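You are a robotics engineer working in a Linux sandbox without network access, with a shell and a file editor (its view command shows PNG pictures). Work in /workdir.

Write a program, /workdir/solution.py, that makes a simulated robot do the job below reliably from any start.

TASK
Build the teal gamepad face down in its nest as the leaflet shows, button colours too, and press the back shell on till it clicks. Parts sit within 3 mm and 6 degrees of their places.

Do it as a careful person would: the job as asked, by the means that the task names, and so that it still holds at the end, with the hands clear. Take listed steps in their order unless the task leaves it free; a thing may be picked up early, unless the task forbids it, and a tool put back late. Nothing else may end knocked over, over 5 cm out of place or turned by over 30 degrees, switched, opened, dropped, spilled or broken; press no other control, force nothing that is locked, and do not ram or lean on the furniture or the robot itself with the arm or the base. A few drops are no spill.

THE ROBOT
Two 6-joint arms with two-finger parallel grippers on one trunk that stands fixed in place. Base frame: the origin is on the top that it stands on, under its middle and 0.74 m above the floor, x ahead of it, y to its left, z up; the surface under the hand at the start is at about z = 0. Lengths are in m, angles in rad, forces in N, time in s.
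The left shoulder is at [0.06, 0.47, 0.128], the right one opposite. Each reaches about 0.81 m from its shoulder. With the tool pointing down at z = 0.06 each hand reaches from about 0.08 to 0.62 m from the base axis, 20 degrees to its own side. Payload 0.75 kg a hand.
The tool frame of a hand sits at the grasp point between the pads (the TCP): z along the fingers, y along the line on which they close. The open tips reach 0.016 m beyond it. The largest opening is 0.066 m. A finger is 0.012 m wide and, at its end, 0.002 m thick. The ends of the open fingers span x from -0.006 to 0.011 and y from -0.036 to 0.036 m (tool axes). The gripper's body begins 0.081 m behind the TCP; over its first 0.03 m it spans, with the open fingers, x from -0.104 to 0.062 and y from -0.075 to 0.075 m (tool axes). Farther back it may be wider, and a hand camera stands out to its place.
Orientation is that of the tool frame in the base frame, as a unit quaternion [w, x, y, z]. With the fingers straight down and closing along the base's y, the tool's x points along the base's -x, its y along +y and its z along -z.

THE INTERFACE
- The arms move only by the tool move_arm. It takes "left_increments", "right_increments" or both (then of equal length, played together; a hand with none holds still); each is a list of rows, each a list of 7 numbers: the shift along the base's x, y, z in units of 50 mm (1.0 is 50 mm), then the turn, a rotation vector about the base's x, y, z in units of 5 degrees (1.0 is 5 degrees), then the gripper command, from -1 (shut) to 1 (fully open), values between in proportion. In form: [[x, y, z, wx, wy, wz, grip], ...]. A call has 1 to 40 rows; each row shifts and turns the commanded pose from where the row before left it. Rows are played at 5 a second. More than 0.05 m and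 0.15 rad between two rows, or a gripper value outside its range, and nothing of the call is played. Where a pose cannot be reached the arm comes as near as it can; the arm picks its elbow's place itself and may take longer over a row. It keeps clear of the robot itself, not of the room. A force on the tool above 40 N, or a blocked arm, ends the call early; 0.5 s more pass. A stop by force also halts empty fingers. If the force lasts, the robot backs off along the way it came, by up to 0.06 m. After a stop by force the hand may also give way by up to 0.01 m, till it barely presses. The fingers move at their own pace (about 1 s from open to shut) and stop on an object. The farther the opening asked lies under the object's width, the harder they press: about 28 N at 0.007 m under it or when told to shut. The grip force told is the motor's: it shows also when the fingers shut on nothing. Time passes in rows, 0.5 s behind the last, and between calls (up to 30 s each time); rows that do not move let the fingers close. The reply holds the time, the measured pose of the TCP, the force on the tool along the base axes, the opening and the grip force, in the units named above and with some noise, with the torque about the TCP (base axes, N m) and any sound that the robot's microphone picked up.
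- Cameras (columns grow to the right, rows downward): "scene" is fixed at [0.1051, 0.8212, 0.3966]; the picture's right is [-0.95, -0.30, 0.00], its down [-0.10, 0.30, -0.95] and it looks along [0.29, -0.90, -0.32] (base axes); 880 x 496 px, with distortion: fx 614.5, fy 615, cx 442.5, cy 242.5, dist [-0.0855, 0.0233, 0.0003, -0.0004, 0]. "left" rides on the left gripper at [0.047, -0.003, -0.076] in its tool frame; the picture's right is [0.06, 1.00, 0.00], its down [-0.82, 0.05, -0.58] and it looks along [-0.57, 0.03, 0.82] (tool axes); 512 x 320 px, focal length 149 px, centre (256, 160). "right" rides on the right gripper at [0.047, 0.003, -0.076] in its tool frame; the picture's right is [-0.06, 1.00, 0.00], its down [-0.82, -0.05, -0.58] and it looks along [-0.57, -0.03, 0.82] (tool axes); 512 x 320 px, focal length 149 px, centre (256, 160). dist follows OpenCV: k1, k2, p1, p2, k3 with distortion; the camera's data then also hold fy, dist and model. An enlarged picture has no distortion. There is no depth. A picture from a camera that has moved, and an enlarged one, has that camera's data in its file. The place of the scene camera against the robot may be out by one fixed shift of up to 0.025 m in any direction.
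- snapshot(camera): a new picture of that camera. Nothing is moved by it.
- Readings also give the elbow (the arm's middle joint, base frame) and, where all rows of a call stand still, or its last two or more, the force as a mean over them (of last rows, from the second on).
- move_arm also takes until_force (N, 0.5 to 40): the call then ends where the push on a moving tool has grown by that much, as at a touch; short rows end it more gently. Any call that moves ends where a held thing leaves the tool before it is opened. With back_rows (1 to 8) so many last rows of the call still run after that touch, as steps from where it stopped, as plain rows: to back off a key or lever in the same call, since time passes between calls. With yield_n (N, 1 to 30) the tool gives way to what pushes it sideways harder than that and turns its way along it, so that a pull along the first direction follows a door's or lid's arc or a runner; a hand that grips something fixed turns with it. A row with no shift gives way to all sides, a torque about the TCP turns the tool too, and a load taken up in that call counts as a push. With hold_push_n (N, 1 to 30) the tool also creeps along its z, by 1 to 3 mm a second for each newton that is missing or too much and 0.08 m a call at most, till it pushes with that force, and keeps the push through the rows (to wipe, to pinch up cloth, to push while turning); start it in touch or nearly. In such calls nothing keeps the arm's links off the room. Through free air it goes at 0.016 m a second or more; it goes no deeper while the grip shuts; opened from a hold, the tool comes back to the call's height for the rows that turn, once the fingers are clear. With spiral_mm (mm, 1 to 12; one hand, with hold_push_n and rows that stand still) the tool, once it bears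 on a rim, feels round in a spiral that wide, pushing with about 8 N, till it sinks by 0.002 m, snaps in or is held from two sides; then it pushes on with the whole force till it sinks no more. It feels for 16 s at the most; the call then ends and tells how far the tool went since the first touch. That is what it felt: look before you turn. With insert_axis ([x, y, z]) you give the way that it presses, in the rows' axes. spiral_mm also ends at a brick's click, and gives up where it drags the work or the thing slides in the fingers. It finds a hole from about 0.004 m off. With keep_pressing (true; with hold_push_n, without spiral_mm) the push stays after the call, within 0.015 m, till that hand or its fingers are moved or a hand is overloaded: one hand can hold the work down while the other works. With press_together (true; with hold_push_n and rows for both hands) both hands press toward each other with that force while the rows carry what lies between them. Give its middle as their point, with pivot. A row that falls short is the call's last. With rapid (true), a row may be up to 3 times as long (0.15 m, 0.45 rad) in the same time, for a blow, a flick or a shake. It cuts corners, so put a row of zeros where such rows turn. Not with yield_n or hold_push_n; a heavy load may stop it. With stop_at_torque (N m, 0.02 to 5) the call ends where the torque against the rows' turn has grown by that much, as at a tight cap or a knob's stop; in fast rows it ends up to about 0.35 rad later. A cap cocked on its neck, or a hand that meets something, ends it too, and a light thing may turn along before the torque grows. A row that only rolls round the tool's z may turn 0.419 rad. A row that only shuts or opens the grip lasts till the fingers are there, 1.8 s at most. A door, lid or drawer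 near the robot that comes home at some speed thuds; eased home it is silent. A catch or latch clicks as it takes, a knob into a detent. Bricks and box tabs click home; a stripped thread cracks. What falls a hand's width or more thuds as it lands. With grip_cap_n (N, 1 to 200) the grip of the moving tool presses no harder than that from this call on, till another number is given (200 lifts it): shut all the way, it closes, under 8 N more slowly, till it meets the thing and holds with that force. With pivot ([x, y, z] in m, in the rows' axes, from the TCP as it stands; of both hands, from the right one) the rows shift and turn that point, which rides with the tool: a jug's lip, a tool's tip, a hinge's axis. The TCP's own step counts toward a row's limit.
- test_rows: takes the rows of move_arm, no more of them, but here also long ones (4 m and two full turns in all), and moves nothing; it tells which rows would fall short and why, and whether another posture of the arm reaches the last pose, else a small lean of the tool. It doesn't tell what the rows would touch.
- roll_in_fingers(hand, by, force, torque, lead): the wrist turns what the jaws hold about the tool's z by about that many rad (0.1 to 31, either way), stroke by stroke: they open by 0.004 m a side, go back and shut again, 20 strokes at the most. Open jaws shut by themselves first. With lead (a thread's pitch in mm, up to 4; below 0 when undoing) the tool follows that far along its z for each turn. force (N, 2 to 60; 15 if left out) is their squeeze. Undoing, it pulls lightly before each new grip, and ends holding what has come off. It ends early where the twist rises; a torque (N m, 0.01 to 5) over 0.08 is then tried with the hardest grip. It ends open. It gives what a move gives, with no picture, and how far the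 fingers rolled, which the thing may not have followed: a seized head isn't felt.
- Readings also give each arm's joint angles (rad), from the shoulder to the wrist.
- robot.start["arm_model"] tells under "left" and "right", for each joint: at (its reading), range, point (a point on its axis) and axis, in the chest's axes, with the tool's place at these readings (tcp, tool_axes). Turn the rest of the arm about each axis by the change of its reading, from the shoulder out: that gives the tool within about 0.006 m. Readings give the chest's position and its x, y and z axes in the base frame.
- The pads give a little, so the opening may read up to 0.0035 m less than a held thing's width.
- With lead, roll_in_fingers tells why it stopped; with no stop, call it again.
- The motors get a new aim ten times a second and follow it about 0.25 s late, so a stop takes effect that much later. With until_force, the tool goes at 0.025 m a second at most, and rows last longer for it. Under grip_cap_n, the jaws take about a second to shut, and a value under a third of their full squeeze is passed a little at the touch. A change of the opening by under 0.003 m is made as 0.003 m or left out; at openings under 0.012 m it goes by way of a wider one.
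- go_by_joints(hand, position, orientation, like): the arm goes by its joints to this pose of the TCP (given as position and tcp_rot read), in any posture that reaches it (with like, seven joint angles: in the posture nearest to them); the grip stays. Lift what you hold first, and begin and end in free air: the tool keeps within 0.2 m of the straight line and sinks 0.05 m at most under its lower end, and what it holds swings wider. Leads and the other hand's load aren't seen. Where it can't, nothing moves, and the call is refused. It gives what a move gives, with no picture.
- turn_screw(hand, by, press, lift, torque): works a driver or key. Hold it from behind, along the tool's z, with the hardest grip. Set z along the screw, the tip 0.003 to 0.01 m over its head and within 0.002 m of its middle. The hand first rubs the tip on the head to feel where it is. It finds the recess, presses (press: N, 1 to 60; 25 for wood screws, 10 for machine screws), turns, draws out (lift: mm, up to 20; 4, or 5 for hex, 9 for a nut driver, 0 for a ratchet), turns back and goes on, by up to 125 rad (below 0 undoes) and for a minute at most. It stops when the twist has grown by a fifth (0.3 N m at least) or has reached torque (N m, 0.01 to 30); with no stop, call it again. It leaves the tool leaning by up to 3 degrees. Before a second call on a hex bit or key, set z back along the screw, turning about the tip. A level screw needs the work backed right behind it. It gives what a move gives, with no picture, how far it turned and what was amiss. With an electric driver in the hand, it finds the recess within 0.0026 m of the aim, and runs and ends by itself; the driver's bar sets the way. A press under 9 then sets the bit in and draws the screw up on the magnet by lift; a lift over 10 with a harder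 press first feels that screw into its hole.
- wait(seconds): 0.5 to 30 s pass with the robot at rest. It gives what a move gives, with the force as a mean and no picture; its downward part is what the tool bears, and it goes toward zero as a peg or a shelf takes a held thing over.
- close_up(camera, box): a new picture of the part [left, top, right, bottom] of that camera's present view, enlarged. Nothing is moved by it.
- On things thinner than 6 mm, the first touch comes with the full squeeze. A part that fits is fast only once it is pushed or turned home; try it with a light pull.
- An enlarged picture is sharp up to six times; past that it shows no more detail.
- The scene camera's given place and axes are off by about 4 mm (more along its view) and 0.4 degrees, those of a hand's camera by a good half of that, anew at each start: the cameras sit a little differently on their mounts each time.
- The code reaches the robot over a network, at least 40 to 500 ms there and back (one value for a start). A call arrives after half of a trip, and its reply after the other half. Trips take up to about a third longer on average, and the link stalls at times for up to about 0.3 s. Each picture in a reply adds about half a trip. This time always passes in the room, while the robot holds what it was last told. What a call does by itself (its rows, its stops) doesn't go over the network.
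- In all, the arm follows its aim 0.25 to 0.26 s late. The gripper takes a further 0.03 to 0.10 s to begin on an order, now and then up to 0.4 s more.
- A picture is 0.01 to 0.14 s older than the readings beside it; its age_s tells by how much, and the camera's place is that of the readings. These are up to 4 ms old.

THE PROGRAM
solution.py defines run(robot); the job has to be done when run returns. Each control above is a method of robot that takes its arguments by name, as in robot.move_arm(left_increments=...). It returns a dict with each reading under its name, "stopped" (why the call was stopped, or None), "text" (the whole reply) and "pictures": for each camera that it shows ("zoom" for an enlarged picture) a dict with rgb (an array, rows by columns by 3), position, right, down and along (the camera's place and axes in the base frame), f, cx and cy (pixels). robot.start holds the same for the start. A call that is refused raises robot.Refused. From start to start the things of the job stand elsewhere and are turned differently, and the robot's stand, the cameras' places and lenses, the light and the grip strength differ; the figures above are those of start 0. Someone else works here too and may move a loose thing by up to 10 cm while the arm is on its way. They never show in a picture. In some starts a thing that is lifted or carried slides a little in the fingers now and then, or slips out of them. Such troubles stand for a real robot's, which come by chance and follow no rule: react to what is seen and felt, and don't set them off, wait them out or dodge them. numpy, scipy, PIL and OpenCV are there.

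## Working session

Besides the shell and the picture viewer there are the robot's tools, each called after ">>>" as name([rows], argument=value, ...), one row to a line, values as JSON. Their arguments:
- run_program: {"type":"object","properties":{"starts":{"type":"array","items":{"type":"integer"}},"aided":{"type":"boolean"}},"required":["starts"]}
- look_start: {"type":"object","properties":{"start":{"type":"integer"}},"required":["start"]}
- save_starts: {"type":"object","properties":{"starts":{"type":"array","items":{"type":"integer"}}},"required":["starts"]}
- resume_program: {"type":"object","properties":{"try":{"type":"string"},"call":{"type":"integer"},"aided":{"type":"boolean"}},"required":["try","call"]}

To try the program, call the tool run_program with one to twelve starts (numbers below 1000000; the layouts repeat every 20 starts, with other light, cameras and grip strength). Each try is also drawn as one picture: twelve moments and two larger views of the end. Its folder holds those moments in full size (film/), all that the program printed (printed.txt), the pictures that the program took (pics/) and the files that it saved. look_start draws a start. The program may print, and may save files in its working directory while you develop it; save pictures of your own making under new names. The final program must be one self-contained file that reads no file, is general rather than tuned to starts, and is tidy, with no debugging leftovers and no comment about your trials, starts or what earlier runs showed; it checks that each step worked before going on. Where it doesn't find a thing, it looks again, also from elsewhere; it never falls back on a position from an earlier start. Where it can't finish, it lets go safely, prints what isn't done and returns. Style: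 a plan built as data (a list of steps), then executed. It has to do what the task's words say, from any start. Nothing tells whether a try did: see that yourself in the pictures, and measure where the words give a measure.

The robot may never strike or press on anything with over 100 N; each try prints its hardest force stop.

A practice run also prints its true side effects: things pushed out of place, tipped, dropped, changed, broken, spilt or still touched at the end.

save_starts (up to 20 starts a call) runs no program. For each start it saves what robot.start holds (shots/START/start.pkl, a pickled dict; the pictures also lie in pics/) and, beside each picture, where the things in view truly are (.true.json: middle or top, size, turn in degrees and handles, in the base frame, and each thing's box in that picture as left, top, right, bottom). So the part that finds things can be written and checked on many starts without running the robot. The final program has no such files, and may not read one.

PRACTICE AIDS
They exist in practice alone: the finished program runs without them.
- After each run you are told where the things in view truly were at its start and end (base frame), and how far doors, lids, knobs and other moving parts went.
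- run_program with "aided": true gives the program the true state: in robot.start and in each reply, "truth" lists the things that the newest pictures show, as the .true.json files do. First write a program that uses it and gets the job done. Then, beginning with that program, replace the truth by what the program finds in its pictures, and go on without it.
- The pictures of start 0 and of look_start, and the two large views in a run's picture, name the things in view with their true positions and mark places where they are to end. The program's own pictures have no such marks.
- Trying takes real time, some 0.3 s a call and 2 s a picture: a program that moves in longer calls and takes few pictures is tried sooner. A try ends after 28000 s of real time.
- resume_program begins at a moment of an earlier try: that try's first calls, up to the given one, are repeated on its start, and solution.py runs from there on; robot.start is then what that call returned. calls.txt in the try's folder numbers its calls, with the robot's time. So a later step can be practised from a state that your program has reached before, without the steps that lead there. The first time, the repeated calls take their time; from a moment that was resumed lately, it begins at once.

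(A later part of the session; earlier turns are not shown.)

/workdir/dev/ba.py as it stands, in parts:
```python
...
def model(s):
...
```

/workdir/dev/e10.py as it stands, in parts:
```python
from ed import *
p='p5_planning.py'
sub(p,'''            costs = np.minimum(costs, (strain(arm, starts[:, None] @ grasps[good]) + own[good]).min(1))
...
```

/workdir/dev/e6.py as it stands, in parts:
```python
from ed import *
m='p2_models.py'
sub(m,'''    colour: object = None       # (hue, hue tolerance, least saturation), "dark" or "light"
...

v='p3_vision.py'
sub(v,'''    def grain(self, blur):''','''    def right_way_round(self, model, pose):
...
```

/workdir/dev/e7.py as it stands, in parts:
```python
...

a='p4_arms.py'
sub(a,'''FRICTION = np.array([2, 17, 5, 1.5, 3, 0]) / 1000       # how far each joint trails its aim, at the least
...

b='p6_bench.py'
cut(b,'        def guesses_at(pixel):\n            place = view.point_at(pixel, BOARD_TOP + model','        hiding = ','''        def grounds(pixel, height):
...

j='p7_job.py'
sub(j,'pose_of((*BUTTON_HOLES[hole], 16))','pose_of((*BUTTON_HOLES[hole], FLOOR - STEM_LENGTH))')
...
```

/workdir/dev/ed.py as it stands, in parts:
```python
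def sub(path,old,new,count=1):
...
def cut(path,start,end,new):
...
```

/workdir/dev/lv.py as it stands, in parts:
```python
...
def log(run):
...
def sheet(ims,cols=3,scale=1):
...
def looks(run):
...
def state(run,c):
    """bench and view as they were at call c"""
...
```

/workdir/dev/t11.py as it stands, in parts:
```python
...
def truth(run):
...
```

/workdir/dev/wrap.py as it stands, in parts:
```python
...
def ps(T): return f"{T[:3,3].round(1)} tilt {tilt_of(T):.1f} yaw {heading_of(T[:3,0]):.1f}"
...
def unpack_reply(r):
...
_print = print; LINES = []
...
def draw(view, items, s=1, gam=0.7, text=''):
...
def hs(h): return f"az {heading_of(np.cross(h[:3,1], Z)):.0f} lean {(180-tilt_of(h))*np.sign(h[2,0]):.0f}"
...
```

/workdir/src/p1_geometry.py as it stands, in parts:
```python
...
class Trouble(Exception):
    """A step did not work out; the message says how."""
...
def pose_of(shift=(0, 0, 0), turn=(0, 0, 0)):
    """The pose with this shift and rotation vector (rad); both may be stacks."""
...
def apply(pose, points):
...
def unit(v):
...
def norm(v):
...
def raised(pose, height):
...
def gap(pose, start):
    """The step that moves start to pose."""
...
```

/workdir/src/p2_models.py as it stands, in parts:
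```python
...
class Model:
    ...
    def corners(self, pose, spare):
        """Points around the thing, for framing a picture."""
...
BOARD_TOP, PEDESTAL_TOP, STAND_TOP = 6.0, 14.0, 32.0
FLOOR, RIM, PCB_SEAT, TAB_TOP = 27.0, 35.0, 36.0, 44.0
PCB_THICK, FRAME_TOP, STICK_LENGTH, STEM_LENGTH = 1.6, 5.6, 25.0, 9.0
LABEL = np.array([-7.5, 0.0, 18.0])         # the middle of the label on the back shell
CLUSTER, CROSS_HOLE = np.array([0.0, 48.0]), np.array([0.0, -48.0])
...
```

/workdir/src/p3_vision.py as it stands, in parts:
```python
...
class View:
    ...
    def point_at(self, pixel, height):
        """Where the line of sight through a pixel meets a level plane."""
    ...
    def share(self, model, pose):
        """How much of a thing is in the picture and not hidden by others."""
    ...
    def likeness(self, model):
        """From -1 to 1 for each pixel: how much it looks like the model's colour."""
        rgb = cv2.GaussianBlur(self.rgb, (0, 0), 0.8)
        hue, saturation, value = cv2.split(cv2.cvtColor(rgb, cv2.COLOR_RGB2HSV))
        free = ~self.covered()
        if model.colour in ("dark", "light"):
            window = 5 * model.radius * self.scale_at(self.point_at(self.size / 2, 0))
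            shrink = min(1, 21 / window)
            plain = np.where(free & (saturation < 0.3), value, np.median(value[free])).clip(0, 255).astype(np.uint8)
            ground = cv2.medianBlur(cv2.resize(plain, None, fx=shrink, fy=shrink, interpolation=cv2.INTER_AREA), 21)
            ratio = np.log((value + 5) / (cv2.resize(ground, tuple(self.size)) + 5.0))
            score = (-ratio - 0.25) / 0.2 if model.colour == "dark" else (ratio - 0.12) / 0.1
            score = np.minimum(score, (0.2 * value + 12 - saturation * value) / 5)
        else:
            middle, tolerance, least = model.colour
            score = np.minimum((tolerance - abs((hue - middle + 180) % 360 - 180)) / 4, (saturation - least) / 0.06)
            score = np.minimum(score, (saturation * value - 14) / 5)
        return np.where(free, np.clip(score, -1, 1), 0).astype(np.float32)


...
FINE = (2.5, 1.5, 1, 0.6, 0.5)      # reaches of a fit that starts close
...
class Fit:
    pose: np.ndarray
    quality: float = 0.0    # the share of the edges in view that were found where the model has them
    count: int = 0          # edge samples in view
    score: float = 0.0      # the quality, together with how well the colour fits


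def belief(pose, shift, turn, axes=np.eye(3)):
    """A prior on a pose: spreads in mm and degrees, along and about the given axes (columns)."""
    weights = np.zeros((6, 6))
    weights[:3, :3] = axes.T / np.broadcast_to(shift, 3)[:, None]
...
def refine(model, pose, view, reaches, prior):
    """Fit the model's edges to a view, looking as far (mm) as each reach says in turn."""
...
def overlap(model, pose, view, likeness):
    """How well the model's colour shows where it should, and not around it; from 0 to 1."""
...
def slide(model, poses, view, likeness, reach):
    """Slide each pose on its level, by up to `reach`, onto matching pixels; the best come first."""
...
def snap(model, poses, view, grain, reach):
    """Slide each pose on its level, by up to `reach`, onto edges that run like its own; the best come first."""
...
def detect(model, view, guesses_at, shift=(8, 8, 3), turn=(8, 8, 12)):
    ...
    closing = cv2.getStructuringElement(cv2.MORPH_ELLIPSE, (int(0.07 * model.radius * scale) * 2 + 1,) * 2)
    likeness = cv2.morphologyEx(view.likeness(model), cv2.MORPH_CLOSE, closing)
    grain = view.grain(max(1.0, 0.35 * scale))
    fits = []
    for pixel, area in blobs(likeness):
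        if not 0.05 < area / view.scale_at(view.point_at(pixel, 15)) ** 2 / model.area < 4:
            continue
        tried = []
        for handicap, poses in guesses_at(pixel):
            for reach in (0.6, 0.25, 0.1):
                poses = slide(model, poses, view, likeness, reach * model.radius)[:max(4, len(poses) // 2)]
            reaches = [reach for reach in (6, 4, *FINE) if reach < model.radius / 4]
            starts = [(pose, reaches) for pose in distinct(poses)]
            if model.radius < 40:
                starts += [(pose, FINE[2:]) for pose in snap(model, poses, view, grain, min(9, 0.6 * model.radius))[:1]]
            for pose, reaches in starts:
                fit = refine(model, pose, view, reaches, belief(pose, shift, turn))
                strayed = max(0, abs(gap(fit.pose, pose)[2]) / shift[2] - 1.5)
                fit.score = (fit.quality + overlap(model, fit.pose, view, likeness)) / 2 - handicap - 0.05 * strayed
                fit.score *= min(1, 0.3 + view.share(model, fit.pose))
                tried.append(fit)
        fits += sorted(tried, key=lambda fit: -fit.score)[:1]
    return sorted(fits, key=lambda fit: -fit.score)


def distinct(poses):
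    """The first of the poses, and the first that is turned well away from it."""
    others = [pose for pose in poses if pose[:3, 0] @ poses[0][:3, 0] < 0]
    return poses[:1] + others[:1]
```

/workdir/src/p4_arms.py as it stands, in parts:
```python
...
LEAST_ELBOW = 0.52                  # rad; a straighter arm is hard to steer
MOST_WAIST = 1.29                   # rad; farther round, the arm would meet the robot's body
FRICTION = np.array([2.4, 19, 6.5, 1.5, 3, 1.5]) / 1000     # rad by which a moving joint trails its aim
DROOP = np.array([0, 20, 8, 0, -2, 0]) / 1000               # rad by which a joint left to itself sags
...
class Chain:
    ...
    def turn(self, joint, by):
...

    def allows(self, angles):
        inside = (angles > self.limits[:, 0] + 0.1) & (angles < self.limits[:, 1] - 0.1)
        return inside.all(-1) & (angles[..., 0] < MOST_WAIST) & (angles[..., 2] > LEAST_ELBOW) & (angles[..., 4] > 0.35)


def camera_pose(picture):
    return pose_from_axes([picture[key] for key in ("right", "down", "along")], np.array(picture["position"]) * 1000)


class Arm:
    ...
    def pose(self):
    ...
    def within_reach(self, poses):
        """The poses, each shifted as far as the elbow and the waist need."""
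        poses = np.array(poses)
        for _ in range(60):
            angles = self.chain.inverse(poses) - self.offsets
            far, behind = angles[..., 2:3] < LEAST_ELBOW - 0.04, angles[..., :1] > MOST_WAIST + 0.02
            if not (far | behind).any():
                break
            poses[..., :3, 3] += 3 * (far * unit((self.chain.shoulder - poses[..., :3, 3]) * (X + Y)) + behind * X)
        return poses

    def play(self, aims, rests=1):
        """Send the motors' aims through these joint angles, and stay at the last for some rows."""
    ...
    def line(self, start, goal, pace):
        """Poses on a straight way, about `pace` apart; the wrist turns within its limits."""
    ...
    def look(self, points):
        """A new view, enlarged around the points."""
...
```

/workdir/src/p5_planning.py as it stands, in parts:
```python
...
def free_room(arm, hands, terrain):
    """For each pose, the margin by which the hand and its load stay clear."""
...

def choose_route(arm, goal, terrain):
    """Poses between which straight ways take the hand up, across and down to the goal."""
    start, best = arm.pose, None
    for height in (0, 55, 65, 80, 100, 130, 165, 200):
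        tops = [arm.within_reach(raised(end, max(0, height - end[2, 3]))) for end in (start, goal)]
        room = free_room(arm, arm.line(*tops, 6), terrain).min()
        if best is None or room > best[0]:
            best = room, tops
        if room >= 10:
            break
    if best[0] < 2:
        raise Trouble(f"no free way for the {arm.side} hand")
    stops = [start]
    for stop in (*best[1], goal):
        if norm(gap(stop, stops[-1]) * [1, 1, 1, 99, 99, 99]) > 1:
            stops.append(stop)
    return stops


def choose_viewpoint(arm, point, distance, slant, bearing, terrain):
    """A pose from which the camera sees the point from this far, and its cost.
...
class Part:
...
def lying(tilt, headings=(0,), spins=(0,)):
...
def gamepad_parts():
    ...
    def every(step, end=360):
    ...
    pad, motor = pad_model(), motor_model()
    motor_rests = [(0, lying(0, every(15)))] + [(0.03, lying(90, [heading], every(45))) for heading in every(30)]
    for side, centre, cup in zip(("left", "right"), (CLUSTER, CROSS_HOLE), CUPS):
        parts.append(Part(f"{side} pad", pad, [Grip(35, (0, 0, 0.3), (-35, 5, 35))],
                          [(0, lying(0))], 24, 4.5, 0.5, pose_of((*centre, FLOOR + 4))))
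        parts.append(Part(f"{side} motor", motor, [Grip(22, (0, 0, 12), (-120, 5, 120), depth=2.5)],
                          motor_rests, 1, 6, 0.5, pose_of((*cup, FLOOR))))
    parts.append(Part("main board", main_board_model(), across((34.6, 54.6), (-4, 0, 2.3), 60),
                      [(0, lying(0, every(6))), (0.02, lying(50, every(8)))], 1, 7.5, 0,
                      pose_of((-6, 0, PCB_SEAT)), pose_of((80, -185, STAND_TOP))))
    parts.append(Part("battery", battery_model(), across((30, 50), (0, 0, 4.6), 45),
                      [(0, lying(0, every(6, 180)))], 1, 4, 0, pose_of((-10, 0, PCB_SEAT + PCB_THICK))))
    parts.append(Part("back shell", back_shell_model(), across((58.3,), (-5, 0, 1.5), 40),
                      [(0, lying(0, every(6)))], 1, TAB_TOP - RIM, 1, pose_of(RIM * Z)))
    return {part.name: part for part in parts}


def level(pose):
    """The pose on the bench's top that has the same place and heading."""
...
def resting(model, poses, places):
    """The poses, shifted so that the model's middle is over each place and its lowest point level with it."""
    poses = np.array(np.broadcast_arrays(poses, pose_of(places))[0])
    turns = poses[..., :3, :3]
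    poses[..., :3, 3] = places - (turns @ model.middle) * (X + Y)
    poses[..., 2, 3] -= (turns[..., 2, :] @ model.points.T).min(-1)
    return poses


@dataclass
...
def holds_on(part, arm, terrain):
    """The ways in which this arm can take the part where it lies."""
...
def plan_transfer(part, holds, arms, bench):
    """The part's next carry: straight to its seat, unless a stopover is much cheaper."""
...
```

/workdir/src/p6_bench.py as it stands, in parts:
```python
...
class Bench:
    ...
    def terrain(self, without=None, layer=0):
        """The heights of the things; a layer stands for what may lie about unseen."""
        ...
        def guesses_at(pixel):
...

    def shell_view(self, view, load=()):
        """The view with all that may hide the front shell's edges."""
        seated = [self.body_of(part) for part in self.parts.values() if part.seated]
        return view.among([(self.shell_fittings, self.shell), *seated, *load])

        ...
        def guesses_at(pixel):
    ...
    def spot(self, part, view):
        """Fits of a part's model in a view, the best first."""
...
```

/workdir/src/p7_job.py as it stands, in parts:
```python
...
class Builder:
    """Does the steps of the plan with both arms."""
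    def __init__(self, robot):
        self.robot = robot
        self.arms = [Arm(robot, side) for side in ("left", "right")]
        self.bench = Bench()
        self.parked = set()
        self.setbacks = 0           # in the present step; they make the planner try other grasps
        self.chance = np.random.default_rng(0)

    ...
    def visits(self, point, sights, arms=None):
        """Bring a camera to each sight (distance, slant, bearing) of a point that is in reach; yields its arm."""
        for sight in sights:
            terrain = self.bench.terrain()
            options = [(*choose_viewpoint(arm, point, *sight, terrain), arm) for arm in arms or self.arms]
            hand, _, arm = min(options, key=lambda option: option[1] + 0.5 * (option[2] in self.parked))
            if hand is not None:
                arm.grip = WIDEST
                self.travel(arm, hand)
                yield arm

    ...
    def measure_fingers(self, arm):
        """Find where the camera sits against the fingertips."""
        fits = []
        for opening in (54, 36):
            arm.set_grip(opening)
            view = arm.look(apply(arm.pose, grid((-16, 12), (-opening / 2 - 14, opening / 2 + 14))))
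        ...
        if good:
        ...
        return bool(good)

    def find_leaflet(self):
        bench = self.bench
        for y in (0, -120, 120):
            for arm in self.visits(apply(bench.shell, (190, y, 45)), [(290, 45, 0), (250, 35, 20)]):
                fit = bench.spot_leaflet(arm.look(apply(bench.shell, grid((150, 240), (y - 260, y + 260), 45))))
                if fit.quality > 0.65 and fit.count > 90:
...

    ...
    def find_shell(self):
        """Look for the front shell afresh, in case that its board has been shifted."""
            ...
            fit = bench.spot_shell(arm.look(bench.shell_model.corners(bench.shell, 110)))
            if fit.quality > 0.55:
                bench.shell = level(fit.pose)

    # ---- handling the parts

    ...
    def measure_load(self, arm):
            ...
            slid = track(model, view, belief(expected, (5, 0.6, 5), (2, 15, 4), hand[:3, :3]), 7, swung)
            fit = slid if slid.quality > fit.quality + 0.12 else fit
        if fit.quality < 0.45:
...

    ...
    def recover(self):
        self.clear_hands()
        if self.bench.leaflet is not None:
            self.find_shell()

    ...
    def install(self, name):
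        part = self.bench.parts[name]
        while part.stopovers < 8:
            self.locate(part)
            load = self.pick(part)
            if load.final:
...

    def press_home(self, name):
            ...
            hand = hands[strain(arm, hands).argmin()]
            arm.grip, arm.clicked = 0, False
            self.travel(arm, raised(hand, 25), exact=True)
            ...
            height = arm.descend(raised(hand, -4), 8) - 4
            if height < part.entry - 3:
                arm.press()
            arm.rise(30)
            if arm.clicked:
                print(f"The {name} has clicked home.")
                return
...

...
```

View /workdir/v/a.png

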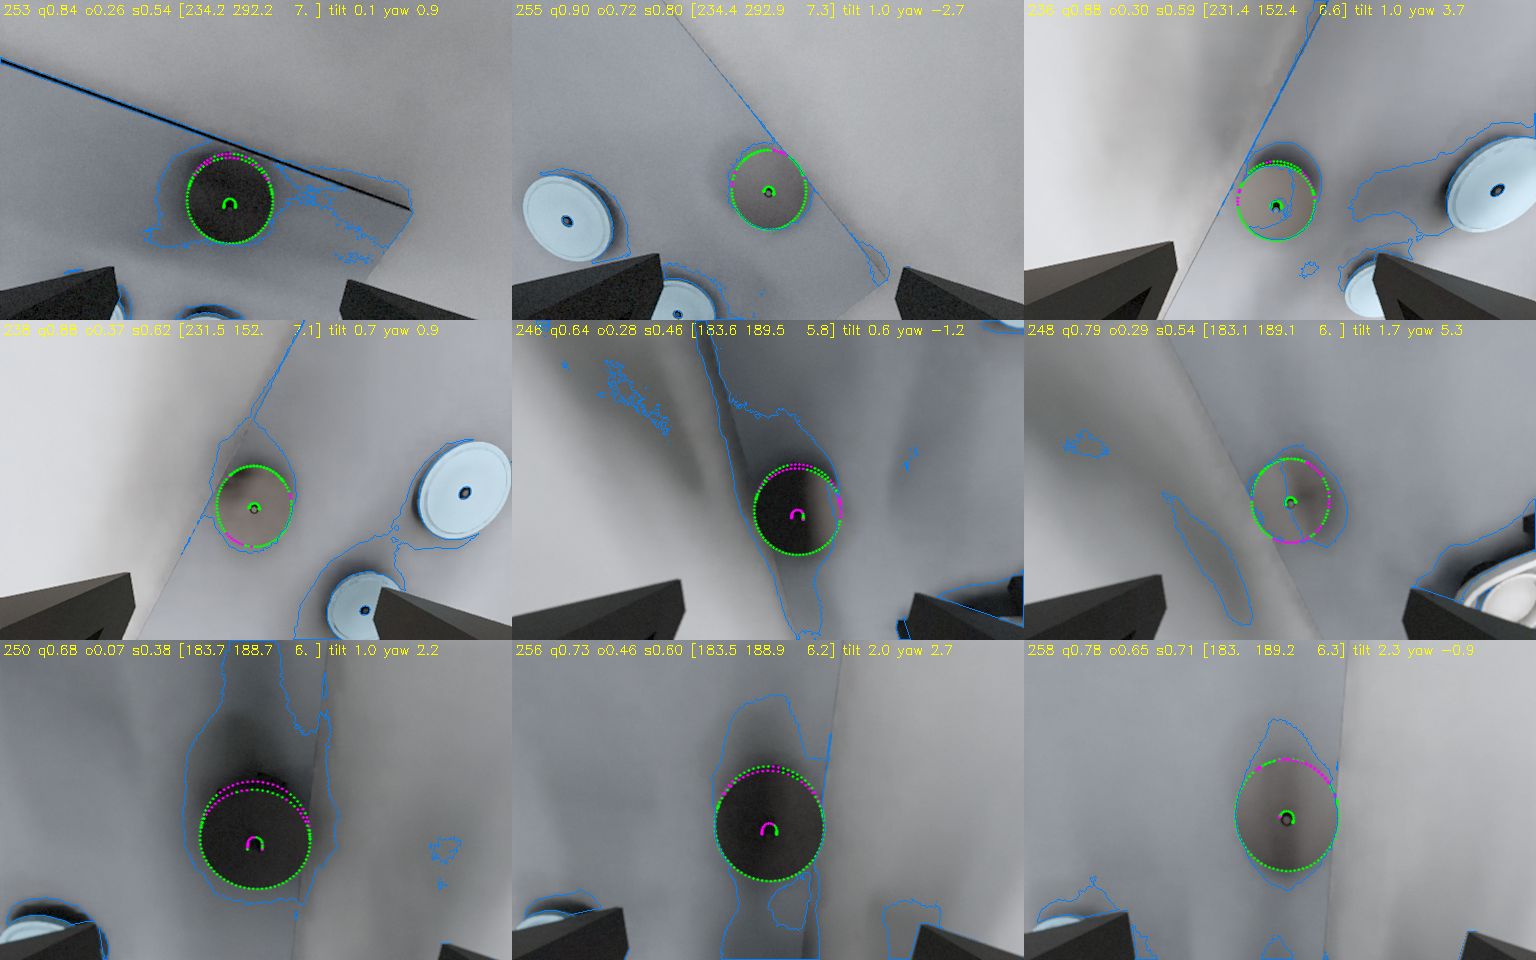

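```bash
cd /workdir; sed -n 105,109p runs/018_start20/dev.txt | cut -c1-150; sed -n 4,29p runs/018_start20/dev.txt | cut -c1-170; sed -n 40,66p runs/018_start23/dev.txt | cut -c1-170; grep -v "^\[" runs/018_start20/printed.txt | head; cd dev; cat > q1.py <<'E'
from lv import *
from replay import _print
ims=[]
for run,cs in (('018_start20',(355,357,371)),('018_start23',(173,183,190,192,206,208))):
  for c in cs:
    f=f'/workdir/runs/{run}/dbg/{c:04d}_0.jpg'
    if os.path.exists(f): ims.append(cv2.imread(f))
    elif c in looks(run): B,v=state(run,c); ims.append(draw(v,[],text=str(c)))
    else: _print('no',c)
sheet(ims,3)
E
python3 q1.py
```

```text
[353 596s] ===== left motor
[359 609s] not confirmed [416. -12.  16.]
[371 644s] located [371.5 -55.8   5.4] tilt 0.8 yaw 24.5 s0.81
[371 644s] plan left final c1.7 w22 o34.0 pick az -51 lean -16 put az -74 lean -15 q3 1.92
[374 649s]   pick q0.71 n235 [-0.1 -0.1  0.4  0.6 -0.5 -0.7] 
[71 174s] ===== red button
[74 181s] located [ 393.1 -111.9    7. ] tilt 0.2 yaw -10.6 s0.87
[74 181s] plan right RELAY [255.  15.   6.] c2.6 w14 o26.0 pick az 49 lean 5 put az 76 lean 5 q3 1.03
[77 186s]   pick q0.92 n80 [ 0.3  0.3  0.3 -0.2  0.6 -0.4] 
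[81 191s]   down pick left 0.4 [-0.3  0.3  0.4  0.   0.1 -0.1] 8.5/0.9/1 5.6/0.6/3 2.8/0.7/4 0.4/0.4/4
[83 193s]   grip 12.5
[87 199s]   measure_load q0.84 n56 [-0.4  0.2  0.8 -1.2  0.2 -0.9] 
[96 210s]   down set_down left 1.5 [ 0.1  0.7  1.6  0.4 -0.1 -0.2] 13.9/1.1/3 4.8/1.2/-1 6.3/0.7/-0 5.0/1.0/3 2.7/0.1/3 1.7/0.3/5 1.6/0.3/10 1.5/0.6/15
[100 215s] located [255.2  14.9   7. ] tilt 1.1 yaw 0.1 s0.74
[100 215s] plan left final c1.7 w14 o26.0 pick az -60 lean 11 put az -164 lean 10 q3 1.53
[104 226s]   pick q0.92 n66 [ 0.2  0.9 -0.9 -1.1 -1.2 -1. ] 
[109 232s]   down pick left 0.7 [ 0.7 -1.7  0.7 -0.6 -0.2  0.2] 7.6/0.8/-2 5.0/0.6/3 2.6/0.1/3 1.1/0.6/3 0.7/1.8/0
[111 235s]   grip 12.5
[115 244s]   see_shell q0.93 n142 [ 0.2 -0.6 -0.1  0.1  0.4 -0.1] 
[116 244s]   measure_load q0.73 n58 [-0.2  0.1  0.2  0.2  1.5  0. ] 
[116 244s]   measure_load q0.93 n49 [ -1.7   0.3  -1.6  -1.  -10.5  -0.6] 
[123 254s]   down insert left 4.7 [ 0.2 -1.   4.6 -0.2 -0.   0.2] 21.7/1.8/4 13.7/0.2/4 8.7/0.9/2 6.8/1.0/3 5.7/0.9/6 4.7/0.7/11
[127 260s]   see_shell q1.00 n193 [-0.4 -0.6 -0.3 -0.1  0.2  0.1] 
[130 263s]   measure_load q0.89 n47 [-0.3 -0.2  0.2  0.1 -0.7  0.4] 
[136 270s]   down insert left 5.0 [ 0.6 -0.6  5.1 -0.2 -0.2 -0.3] 14.1/0.7/3 10.0/1.0/2 6.1/0.8/3 5.1/0.3/7 5.0/0.7/10
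[140 275s]   see_shell q0.98 n192 [-0.5  0.1 -0.5 -0.1  0.2 -0. ] 
[143 279s]   measure_load q0.93 n46 [ 0.1  0.  -0.2  0.1 -0.1  0.1] 
[154 291s]   down insert left 0.2 [ 1.9 -0.7 -0.1 -0.2 -0.6  0.2] 14.7/1.5/4 9.7/0.3/3 8.9/0.3/3 7.3/0.9/6 5.9/0.6/2 3.6/0.9/4 1.9/1.4/5 1.2/1.3/9 0.9/1.4/9 0.2/1.8/10
[158 297s]   see_shell q0.98 n381 [ 1.3  1.   0.3 -0.3  0.6 -0.1] 
[159 297s]   check q0.90 n50 [-0.4 -0.4 -0.7 -0.6  0.3  0.3] across 0.2 along 0.9
[159 297s] ===== yellow button
[153 297s] ===== green button
[156 308s] located [ 485.2 -151.8    2.5] tilt 3.9 yaw -3.2 s0.73
[156 308s] plan right final c2.7 w14 o26.0 pick az 177 lean 6 put az -75 lean 5 q3 1.16
[160 323s]   pick q0.82 n71 [-1.2  0.3 -2.7  2.1  4.5 -0.4] 
[165 330s]   down pick left -0.2 [-0.9 -0.1 -0.2 -0.1  0.2  0. ] 20.8/1.8/-1 8.9/0.6/-0 3.9/0.8/3 1.3/1.4/1 -0.2/1.0/1
[167 332s]   grip 12.6
[172 348s]   see_shell q0.97 n179 [ 0.1  0.9  0.1 -0.5 -0.2 -0. ] 
[173 348s]   measure_load q0.75 n62 [ 0.6 -0.4  1.3  0.9  2.3  0.7] 
[173 348s]   measure_load q0.88 n51 [ -3.1   0.4  -2.   -0.5 -23.7  -3.6] 
[173 348s] >>> Trouble: the green button has shifted in the fingers.
[174 350s]   grip 12.6
[177 359s]   measure_load q0.89 n45 [ 0.3  0.1 -0.8 -0.2 -0.2 -0.8] 
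[184 368s]   down set_down left 2.7 [ 1.2  0.5  2.7 -0.  -0.4  0.4] 14.9/2.1/3 8.6/1.5/2 6.6/0.4/3 4.5/0.8/2 2.8/0.9/5 2.7/1.1/8
[188 374s]   see_shell q0.99 n345 [-0.8 -0.4  0.4  0.1  0.   0. ] 
[188 374s] ===== green button
[194 382s] not confirmed [256. -44.  14.]
[208 436s] located [ 243.6 -145.9    6. ] tilt 5.2 yaw -1.2 s0.99
[208 436s] plan right final c2.0 w14 o26.0 pick az 59 lean -0 put az -75 lean 5 q3 1.16
[211 441s]   pick q0.85 n78 [ 0.2 -0.1 -0.7 -1.4 -0.   0.4] 
[215 447s]   down pick left 0.7 [-0.2  1.2  0.7  0.2 -0.2  0. ] 9.1/1.0/4 4.0/1.3/2 2.1/0.6/4 0.7/1.2/3
[217 449s]   grip 12.6
[221 458s]   see_shell q0.99 n177 [ 1.1  0.2  0.2 -0.5 -0.1 -0. ] 
[222 458s]   measure_load q0.77 n61 [ 0.5 -0.1  0.8 -0.   2.8 -0. ] 
[222 458s]   measure_load q0.88 n49 [ -2.2  -0.1  -1.7   0.6 -17.4   0.7] 
[228 466s]   down insert left 0.5 [-0.6 -0.6  0.5 -0.5  0.4 -0.1] 14.3/1.5/-2 12.3/2.0/2 8.6/1.6/3 4.0/1.5/1 1.3/1.0/3 0.5/0.8/3
[232 473s]   see_shell q1.00 n273 [-0.6  0.3 -0.4 -0.3 -0.3  0. ] 
[233 473s]   check q0.98 n46 [ 1.  -0.6 -1.8 -0.7 -0.4 -2.9] across 0.0 along 2.1
no 183
```

View /workdir/v/a.png

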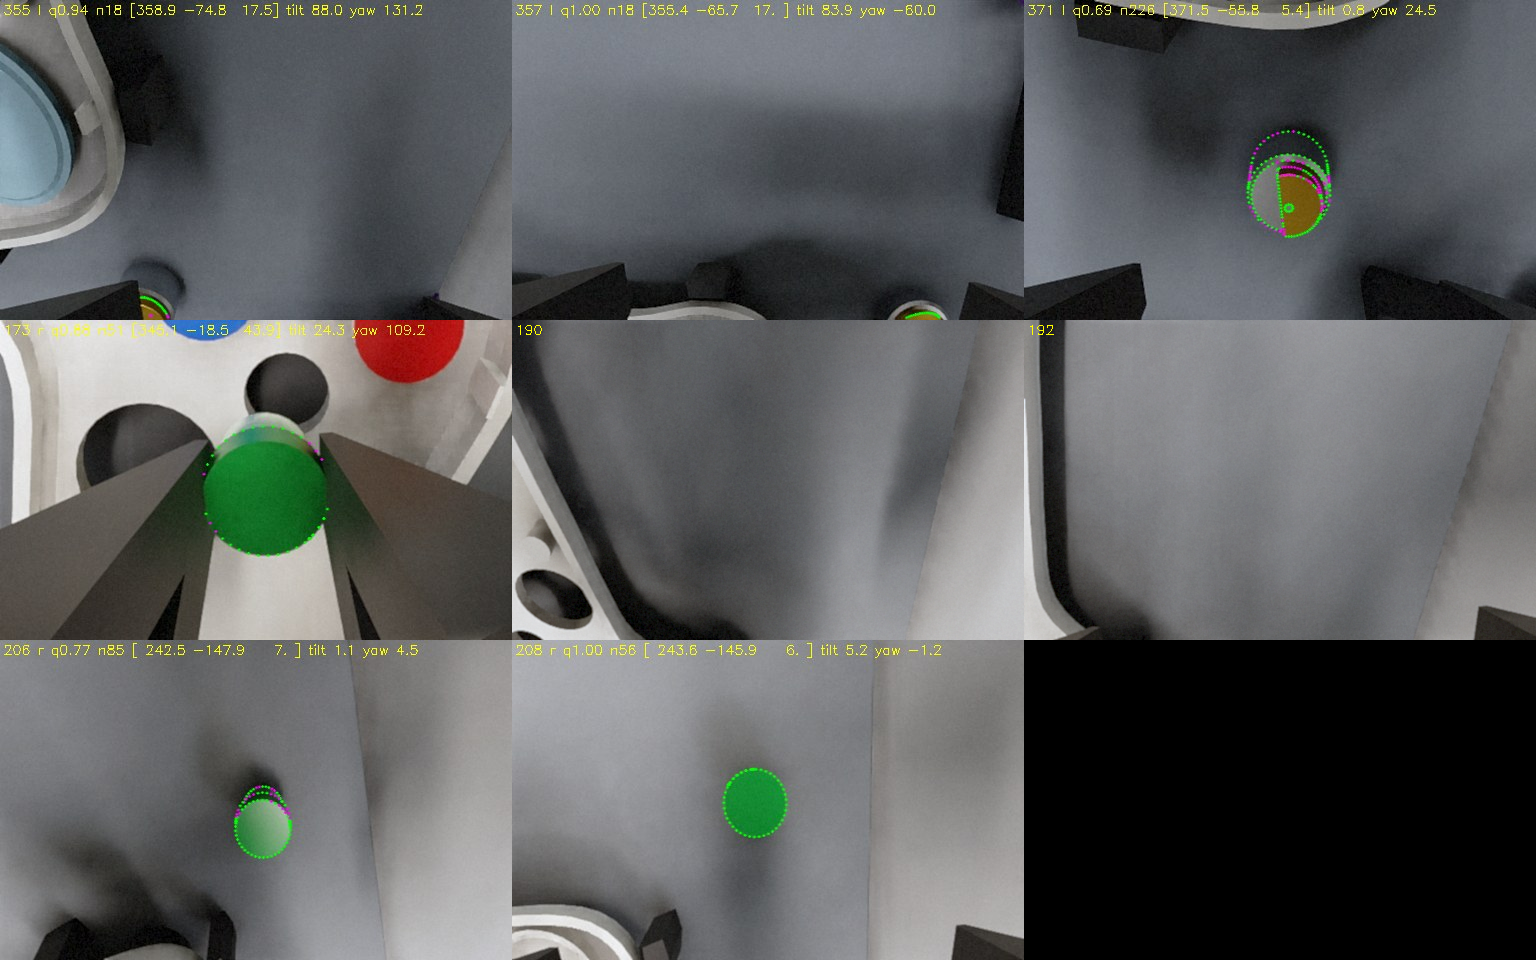

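```bash
cd /workdir; grep -h HEARD runs/018*/dev.txt; cd dev; cat >> lv.py <<'E'
def builder(run,c):
    class R: start=unpack_reply(pickle.load(open(f'/workdir/runs/{run}/log.pkl','rb'))['start'])
    b=Builder(R); B,v=state(run,c); b.bench=B
    for k in sorted(looks(run)):
        if k<=c:
            L=looks(run)[k]; a=[a for a in b.arms if a.side==L['arm']][0]
            a.offsets,a.mount,a.angles,a.opening,a.grip=L['offsets'],L['mount'],L['angles'],L['opening'],L['grip']
    return b,v
E
cat > q1.py <<'E'
from lv import *
from replay import _print
for run in ('018_start20','018_start23','018_start33'):
    for side in ('left','right'):
        J=np.array([r[f'{side}_joint angles'] for n,k,r in log(run) if f'{side}_joint angles' in r]); _print(run,side,np.sort(J[:,1])[[0,3,10,30,100]])
b,v=builder('018_start33',358); B=b.bench; p=B.parts['left motor']; p.pose=B.spot(p,v)[0].pose
ter=B.terrain(without=p); holds=[h for a in b.arms for h in holds_on(p,a,ter)]
t=plan_transfer(p,holds,b.arms,B); arm=t.hold.arm; hand=p.pose@t.hold.grasp; arm.grip=t.hold.opening
goal=raised(hand,apply(p.pose,p.model.points)[:,2].max()+20-hand[2,3]); ter=B.terrain(layer=45)
_print(arm.side,ps(arm.pose),hs(arm.pose),ps(goal),hs(goal))
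for op in (66,34):
  arm.opening=op
  for height in (55,100,200):
    tops=[arm.within_reach(raised(end,max(0,height-end[2,3]))) for end in (arm.pose,goal)]
    _print(op,height,free_room(arm,arm.line(*tops,12),ter))
E
python3 q1.py
```

```text
[869 1517s] HEARD snap
018_start20 left [-0.75 -0.48 -0.48 -0.48 -0.47]
018_start20 right [-0.65 -0.65 -0.49 -0.49 -0.48]
018_start23 left [-0.49 -0.49 -0.49 -0.48 -0.47]
018_start23 right [-0.68 -0.47 -0.47 -0.47 -0.44]
018_start33 left [-0.8  -0.47 -0.47 -0.47 -0.46]
018_start33 right [-0.48 -0.48 -0.48 -0.48 -0.47]
left [118.1  27.1  59.1] tilt 146.2 yaw 0.4 az -179 lean -34 [121.1  26.9  41.4] tilt 155.5 yaw -131.4 az 49 lean 25
66 55 [ 12  12  12  12  12  12  12  12  10   9   8   7   6   5   4   3   2   1   0  -1  -1  -1  -1  -1  -1  -1  -1  -1  -4  -8 -12 -12 -12 -12 -14 -14 -14 -14 -10 -10 -10  -8 -10 -10 -12 -12 -12 -12 -12
  -8  -4  -1  -1  -1  -1  -1  -1  -1  -1  -1  -1  -1  -1  -1  -1  -1  -1  -1  -1  -1   0   1   1   2   2   3   4   5   5   6   7   7   8   9  10  11  11  12  12  12  12  12]
66 100 [ 12  12  12  12  12  12  12  12  12  12   8   6   6   6   8  12  12  12  12  12  12  12  12  12  12  12   8   4  -4  -8 -12 -12 -12 -12 -14 -14 -14 -12 -10 -10 -10 -12 -12 -12 -12 -12 -12 -12 -12
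  -8  -4   2   8   8   8   8   8   6   6   8   8  12  12  12  12  12  12  12  12  12  12  12  12  12  12  12  12  12  12  12  12  12  12  12  12  12  12  12  12  12  12  12]
66 200 [ 12  12  12  12  12  12  12  12  12  12   8   8   6   6   8  12  12  12  12  12  12  12  12  12  12  12   8   4  -4  -8 -10 -12 -12 -12 -14 -14 -14 -12 -10 -10 -10 -10 -12 -12 -12 -12 -12 -12 -12
  -8  -2   2   8   8   6   8   8   6   8   8  10  12  12  12  12  12  12  12  12  12  12  12  12  12  12  12  12  12  12  12  12  12  12  12  12  12  12  12  12  12  12  12]
34 55 [12 12 12 12 12 12 12 12 12 12  8  8  6  6  8 12 11 11 10 10  9  9  9  8  8  8  7  7  7  7  7  7  6  6  6  6  6  6  6  6  6  6  6  7  6  6  6  6  6  6  6  6  6  6  6  6  6  6  6  6  6  7  7  7  7  7
  7  8  8  8  8  9  9  9  9 10 10 10 11 11 11 12 12 12 12 12 12 12 12 12 12 12]
34 100 [12 12 12 12 12 12 12 12 12 12  8  6  6  6  8 12 12 12 12 12 12 12 12 12 12 12 12 12 12 12 12 12 10 10 12 12 12 12 12 12 12 12 12 12 12 12 12 12 12 12 12 12 10  8  8  8  8  6  6  8  8 12 12 12 12 12
 12 12 12 12 12 12 12 12 12 12 12 12 12 12 12 12 12 12 12 12 12 12 12 12 12 12]
34 200 [12 12 12 12 12 12 12 12 12 12  8  8  6  6  8 12 12 12 12 12 12 12 12 12 12 12 12 12 12 12 12 12 10 10 12 10 12 12 12 12 12 12 12 12 12 12 12 12 12 12 12 12 12  8  6  8  8  6  8  8 10 12 12 12 12 12
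 12 12 12 12 12 12 12 12 12 12 12 12 12 12 12 12 12 12 12 12 12 12 12 12 12 12]
```

```bash
cd /workdir/dev; cp -r ../src src_018; cat > e1.py <<'E'
from ed import *
# vision
cut('p3_vision.py','''        for handicap, poses in guesses_at(pixel):''','''        fits += sorted(tried''','''        for handicap, poses in guesses_at(pixel):
            for group in halves(slide(model, poses, view, likeness, 0.6 * model.radius)):
                for reach in (0.25, 0.1):
                    group = slide(model, group[:max(3, len(group) // 2)], view, likeness, reach * model.radius)
                starts = [(group[0], [reach for reach in (6, 4, *FINE) if reach < model.radius / 4])]
                starts += [(pose, FINE if model.radius > 40 else FINE[2:])
                           for pose in snap(model, group[:3], view, grain, min(9, 0.6 * model.radius))[:1]]
                for pose, reaches in starts:
                    fit = refine(model, pose, view, reaches, belief(pose, shift, turn))
                    strayed = max(0, abs(gap(fit.pose, pose)[2]) / shift[2] - 1.5)
                    fit.score = (1 - by_colour) * fit.quality + by_colour * overlap(model, fit.pose, view, likeness)
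                    fit.score = (fit.score - handicap - 0.05 * strayed) * min(1, 0.3 + view.share(model, fit.pose))
                    tried.append(fit)
''')
sub('p3_vision.py','''    fits = []
    for pixel, area in blobs''','''    by_colour = 0.15 if model.colour == "dark" else 0.5      # shadows and gloss blur the shape of a dark thing
    fits = []
    for pixel, area in blobs''')
cut('p3_vision.py','def distinct(poses):',None,'''def halves(poses):
    """The poses that head as the first one does, and those that head the other way."""
    groups = [[pose for pose in poses if (pose[:3, 0] @ poses[0][:3, 0] > 0) == alike] for alike in (True, False)]
    return [group for group in groups if group]
''')
sub('p3_vision.py','(saturation * value - 14) / 5','(saturation * value - 10) / 4')
sub('p3_vision.py','''    score: float = 0.0      # the quality, together with how well the colour fits
''','''    score: float = 0.0      # the quality, together with how well the colour fits

    @property
    def found(self):
        return self.quality * self.count
''')
# arms
sub('p4_arms.py','''FRICTION =''','''MOST_OUTBOARD = 45.0                # mm by which the elbow may stand out beside its shoulder, where a wall may be
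FRICTION =''')
cut('p4_arms.py','    def allows(self','\n\ndef camera_pose','''    def outboard(self, angles):
        """How far the elbow stands out beside the shoulder."""
        upper = self.turn(1, angles[..., 1] - self.at[1]) @ (self.points[2] - self.shoulder)
        return (self.turn(0, angles[..., 0] - self.at[0])[..., 1, :] * upper).sum(-1) * np.sign(self.shoulder[1])

    def allows(self, angles):
        inside = ((angles > self.limits[:, 0] + 0.1) & (angles < self.limits[:, 1] - 0.1)).all(-1)
        inside &= (angles[..., 0] < MOST_WAIST) & (angles[..., 2] > LEAST_ELBOW) & (angles[..., 4] > 0.35)
        return inside & (self.outboard(angles) < MOST_OUTBOARD)
''')
cut('p4_arms.py','''            far, behind = angles''','''        return poses

    def play''','''            far, behind = angles[..., 2:3] < LEAST_ELBOW - 0.04, angles[..., :1] > MOST_WAIST + 0.02
            cramped = self.chain.outboard(angles)[..., None] > MOST_OUTBOARD + 5
            if not (far | behind | cramped).any():
                break
            inward = unit((self.chain.shoulder - poses[..., :3, 3]) * (X + Y))
            poses[..., :3, 3] += 3 * (far * inward + (behind | cramped) * X)
''')
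# planning
cut('p5_planning.py','def choose_route(','    stops = [start]','''def choose_route(arm, goal, terrain):
    """Poses between which straight ways take the hand up, across and down to the goal.

    Where the trunk is in the way, the crossing is made farther ahead.
    """
    start, options = arm.pose, []
    for ahead, height in product((0, 70), (0, 55, 65, 80, 100, 130, 165, 200)):
        first, last = (raised(end, max(0, height - end[2, 3])) for end in (start, goal))
        tops = arm.within_reach(pose_of(np.outer((0, ahead, ahead, 0), X)) @ [first, first, last, last])
        rooms = free_room(arm, np.concatenate([arm.line(*ends, 6) for ends in zip(tops, tops[1:])]), terrain)
        options.append((rooms, tops))
        if rooms.min() >= 10:
            break
    rooms, tops = max(options, key=lambda option: option[0].min() + option[0].mean() / 20)
    if rooms.min() < min(2, rooms[0], rooms[-1]):
        raise Trouble(f"no free way for the {arm.side} hand")
''')
sub('p5_planning.py','for stop in (*best[1], goal):','for stop in (*tops, goal):')
sub('p5_planning.py','[(0, lying(0, every(6))), (0.02, lying(50, every(8)))]','[(0, lying(0, every(6))), (0.02, lying(42, every(8))), (0.02, lying(53, every(8)))]')
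sub('p5_planning.py','1, TAB_TOP - RIM, 1, pose_of(RIM * Z)))','1, TAB_TOP - LID_SEAT, 0, pose_of(LID_SEAT * Z)))')
sub('p2_models.py','''FLOOR, RIM, PCB_SEAT, TAB_TOP = 27.0, 35.0, 36.0, 44.0
''','''FLOOR, RIM, PCB_SEAT, TAB_TOP = 27.0, 35.0, 36.0, 44.0
LID_SEAT = 36.5                             # where the back shell rests until it is pressed home
''')
# bench
sub('p6_bench.py','''    def shell_view(self''','''    def closed(self):
        """Whether the back shell lies on the front shell and hides it."""
        lid = self.parts["back shell"].pose
        return lid is not None and norm(gap(lid, self.shell)[:2]) < 60

    def shell_view(self''')
# job
sub('p7_job.py','''        for sight in sights:
            terrain = self.bench.terrain()
            options = [(*choose_viewpoint(arm, point, *sight, terrain), arm) for arm in arms or self.arms]
''','''        for distance, slant, bearing in sights:
            if bearing is None and self.setbacks > 1:
                bearing = self.chance.uniform(-180, 180)
            terrain = self.bench.terrain()
            options = [(*choose_viewpoint(arm, point, distance, slant, bearing, terrain), arm) for arm in arms or self.arms]
''')
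sub('p7_job.py','''they make the planner try other grasps''','''they make the planner try other grasps and views''')
sub('p7_job.py','''        bench = self.bench
        view = bench.shell_view(arm.look(bench.shell_model.corners(bench.shell, 6)), covers)''','''        bench = self.bench
        if bench.closed():
            return None
        view = bench.shell_view(arm.look(bench.shell_model.corners(bench.shell, 6)), covers)''')
sub('p7_job.py','''            if fit.quality > 0.55:
                bench.shell = level(fit.pose)

''','''            shift = gap(fit.pose, bench.shell)
            if fit.quality > 0.55 and fit.count > 150 and norm(shift[:3]) < 130 and norm(shift[3:]) < 0.6:
                bench.shell = level(fit.pose)

''')
sub('p7_job.py','''        if self.bench.leaflet is not None:
            self.find_shell()''','''        if self.bench.leaflet is not None and not self.bench.closed():
            self.find_shell()''')
sub('p7_job.py','''fit = slid if slid.quality > fit.quality + 0.12 else fit''','''fit = slid if slid.quality > fit.quality + 0.12 and slid.found > 1.25 * fit.found else fit''')
sub('p7_job.py','''        part = self.bench.parts[name]
        while part.stopovers < 8:''','''        part = self.bench.parts[name]
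        for arm in self.arms:
            arm.clicked = False
        while part.stopovers < 8:''')
sub('p7_job.py','arm.grip, arm.clicked = 0, False','arm.grip = 0')
sub('p7_job.py','''            if arm.clicked:
                print''','''            if any(arm.clicked for arm in self.arms):
                print''')
sub('p7_job.py','if height < part.entry - 3:','if height < part.entry - 3 and not arm.clicked:')
E
python3 e1.py; sed -i "s/v=/v=/" lv.py; python3 t11.py c 018_start20 018_start23 018_start33 & python3 t11.py s 018_start20 018_start23 018_start33 > /tmp/s1.txt; wait; sed -e 's/([0-9]*,\[[^]]*\])//g' /tmp/s1.txt
```

```text
018_start20 18s 74:redbu 0.89 t0 | 100:redbu 0.75 t1 | 162:yelbu 0.75 t1 | 194:blubu 0.94 t0 | 222:grebu 0.87 t1 | 253:croc 0.75 t0 | 255:croc 0.87 t1 | 294:lefft 0.89 t1 | 325:right 0.90 t1 | 355:lef m - | 357:lef m - | 359:lef m - | 371:lef m 0.81 t1 | 400:rig m 0.79 t0 | 430:mai b 0.63 t54 | 432:mai b 0.68 t54 | 434:mai b 0.60 t53 | 468:mai b 0.59 t53 | 470:mai b 0.66 t54 | 472:mai b 0.63 t53 | 524:mai b 0.60 t52 | 526:mai b 0.62 t55
018_start23 9s 70:redbu 0.89 t0 | 98:yelbu 0.90 t1 | 126:blubu 0.92 t1 | 156:grebu 0.73 t4 | 190:grebu - | 192:grebu - | 194:grebu - | 206:grebu 0.59 t1 | 208:grebu 0.99 t5 | 236:croc 0.79 t1 | 238:croc 0.80 t1 | 285:lefft 0.93 t1 | 316:right 0.92 t1 | 348:lef m 0.83 t1 | 380:rig m 0.84 t1 | 411:mai b 0.78 t0 | 441:batat 0.95 t1 | 473:bac s 0.95 t1 | 521:bac s 0.93 t1
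018_start33 36s 74:redbu 0.89 t0 | 105:yelbu 0.80 t78 | 129:yelbu 0.87 t80 | 158:blubu 0.77 t79 | 183:blubu 0.85 t79 | 213:grebu 0.81 t2 | 246:croc 0.59 t1 | 248:croc 0.72 t2 | 250:croc 0.59 t1 | 256:croc 0.69 t2 | 258:croc 0.76 t2 | 301:lefft 0.86 t1 | 328:right 0.86 t1 | 358:lef m 0.82 t0 | 362:lef m 0.82 t0 | 366:lef m 0.83 t0 | 370:lef m 0.81 t0 | 374:lef m 0.82 t0 | 378:lef m 0.81 t1 | 382:lef m 0.83 t1 | 386:lef m 0.81 t1 | 412:lef m 0.71 t1 | 443:rig m 0.78 t2 | 472:mai b 0.83 t0 | 502:batat 0.83 t1 | 546:bac s 0.86 t1 | 595:bac s 0.78 t1 | 643:bac s 0.79 t1 | 689:bac s 0.79 t1 | 734:bac s 0.79 t1 | 778:bac s 0.92 t1 | 824:bac s 0.93 t1
018_start20 67s bat45!FALSE bat47!FALSE bat47!FALSE bat47!FALSE bat47!FALSE bat49!FALSE bat49!FALSE bat51!FALSE bat51!FALSE bat51!FALSE bat55!FALSE bat55!FALSE bat57!FALSE bat61!FALSE bat68 bat69 bat90 bat92 bat98 blu81 blu82 blu84 blu98 boa58 boa67 boa72 cro46!FALSE cro46!FALSE cro46!FALSE cro46!FALSE cro47!FALSE cro47!FALSE cro47!FALSE cro49!FALSE cro50!FALSE cro50!FALSE cro51!FALSE cro52!FALSE cro54!FALSE cro58!FALSE cro73 cro73!FALSE cro81 cro83 gre66 gre71 gre78 gre79 gre87 mot57!FALSE mot65 mot65!FALSE mot75 mot77 mot80 mot81 mot83 mot83 mot84 mot87 mot87 pad78 pad79 pad81 pad84 pad84 pad90 pad90 red70 red79 red83 red86 she59 she89 she90 she92 yel49!FALSE yel53!FALSE yel55!FALSE yel56!FALSE yel59!FALSE yel61!FALSE yel69!FALSE yel74!FALSE yel76!FALSE yel86 yel87
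018_start23 64s bat45!FALSE bat46!FALSE bat47!FALSE bat48!FALSE bat50!FALSE bat50!FALSE bat52!FALSE bat53!FALSE bat55!FALSE bat57!FALSE bat59!FALSE bat60!FALSE bat75 bat89 bat92 blu76 blu78 blu84 boa71 boa72 boa81 cro45!FALSE cro45!FALSE cro45!FALSE cro46!FALSE cro46!FALSE cro48!FALSE cro50!FALSE cro51!FALSE cro53!FALSE cro56!FALSE cro65!FALSE cro76 cro84 gre87 gre87 mot50!FALSE mot56!FALSE mot60!FALSE mot62!FALSE mot63!FALSE mot74 mot78 mot79 mot80 mot82 pad50 pad78 pad87 pad88 pad88 pad88 pad96 pad96 red65 red80 red95 she58 she62 she89 she90 she92 yel53!FALSE yel54!FALSE yel57!FALSE yel60!FALSE yel62!FALSE yel72 yel77 yel82 yel90 yel97
018_start33 59s bat46!FALSE bat46!FALSE bat47!FALSE bat47!FALSE bat47!FALSE bat48!FALSE bat48!FALSE bat50!FALSE bat50!FALSE bat51!FALSE bat52!FALSE bat54!FALSE bat54!FALSE bat56!FALSE bat61!FALSE bat62 bat70 bat77 bat89 bat94 bat96 blu81 blu85 boa67 boa75 boa79 cro45!FALSE cro47 cro48!FALSE cro49!FALSE cro53!FALSE cro58 cro69 cro78 gre63 gre73 gre74 gre96 gre97 mot52 mot58!FALSE mot61!FALSE mot64!FALSE mot65 mot71 mot72 mot74 mot76 mot76 pad68 pad79 pad79 pad79 pad80 pad85 pad86 red77 red83 red95 she47 she56 she65 she80 she85 she91 yel50!FALSE yel51!FALSE yel55!FALSE yel58!FALSE yel58!FALSE yel58!FALSE yel66 yel67!FALSE yel80 yel86
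```

```bash
cd /workdir/dev; cat > q1.py <<'E'
from lv import *
from replay import _print
from t11 import truth
ims=[]
for run in ('018_start20','018_start23','018_start33'):
  out={'motor':[],'yellow':[]}
  for c,k in looks(run).items():
    if k['who']=='search' and c<80:
        B,v=state(run,c); m=B.parts['left motor'].model; l=v.likeness(m); hsv=cv2.cvtColor(cv2.GaussianBlur(v.rgb,(0,0),.8),cv2.COLOR_RGB2HSV)
        n,lab,st,mid=cv2.connectedComponentsWithStats((l>0).astype(np.uint8))
        for i in range(1,n):
            if st[i,4]>60:
                P=v.point_at(mid[i],22)
                for t in truth(run):
                    for w in out:
                        if w in t['name'] and norm((np.array(t['centre'])*1000-P)[:2])<18:
                            h=np.median(hsv[lab==i],0); out[w].append(f"{h[0]:.0f}/{h[1]:.2f}/{h[2]:.0f}")
  for w in out: _print(run,w,' '.join(out[w]))
run='018_start20'
for c in (430,468,524):
    B,v=state(run,c); p=B.parts['main board']; m=p.model; f=B.spot(p,v)[0]; l=v.likeness(m)
    _print(c,f.quality,overlap(m,f.pose,v,l),f.score,v.share(m,f.pose))
B,v=state(run,54); p=B.parts['cross']; f=B.spot(p,v)[0]; _print(ps(f.pose),f.quality,f.count,f.score)
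sheet([draw(v,[(p.model,f.pose)],s=2)],1)
E
python3 q1.py
```

```text
018_start20 motor 43/0.87/134 42/0.89/98 40/0.84/97 43/0.86/124 41/0.91/101 43/0.87/121 43/0.88/140 40/0.86/72 50/0.59/231 42/0.87/99
018_start20 yellow 46/0.91/159 47/0.95/166
018_start23 motor 42/0.88/152 41/0.81/172 43/0.84/170 43/0.83/167 43/0.76/185
018_start23 yellow 51/0.82/210 50/0.91/231 52/0.69/221 52/0.80/221 51/0.62/222
018_start33 motor 41/0.87/116 42/0.80/128 42/0.91/136 43/0.86/153 41/0.84/118 46/0.82/201
018_start33 yellow 43/0.83/114 46/0.86/157 45/0.89/156
430 0.7206420507096569 0.6377817034378809 0.630457420838797 1.0
468 0.6846373954532416 0.6031464461544731 0.5930661579517195 1.0
524 0.6621756129493719 0.6334586144341536 0.5971793051738545 1.0
[410.6 -16.9   6.6] tilt 11.2 yaw -0.2 0.8795081952686485 76 0.7262725644662241
```

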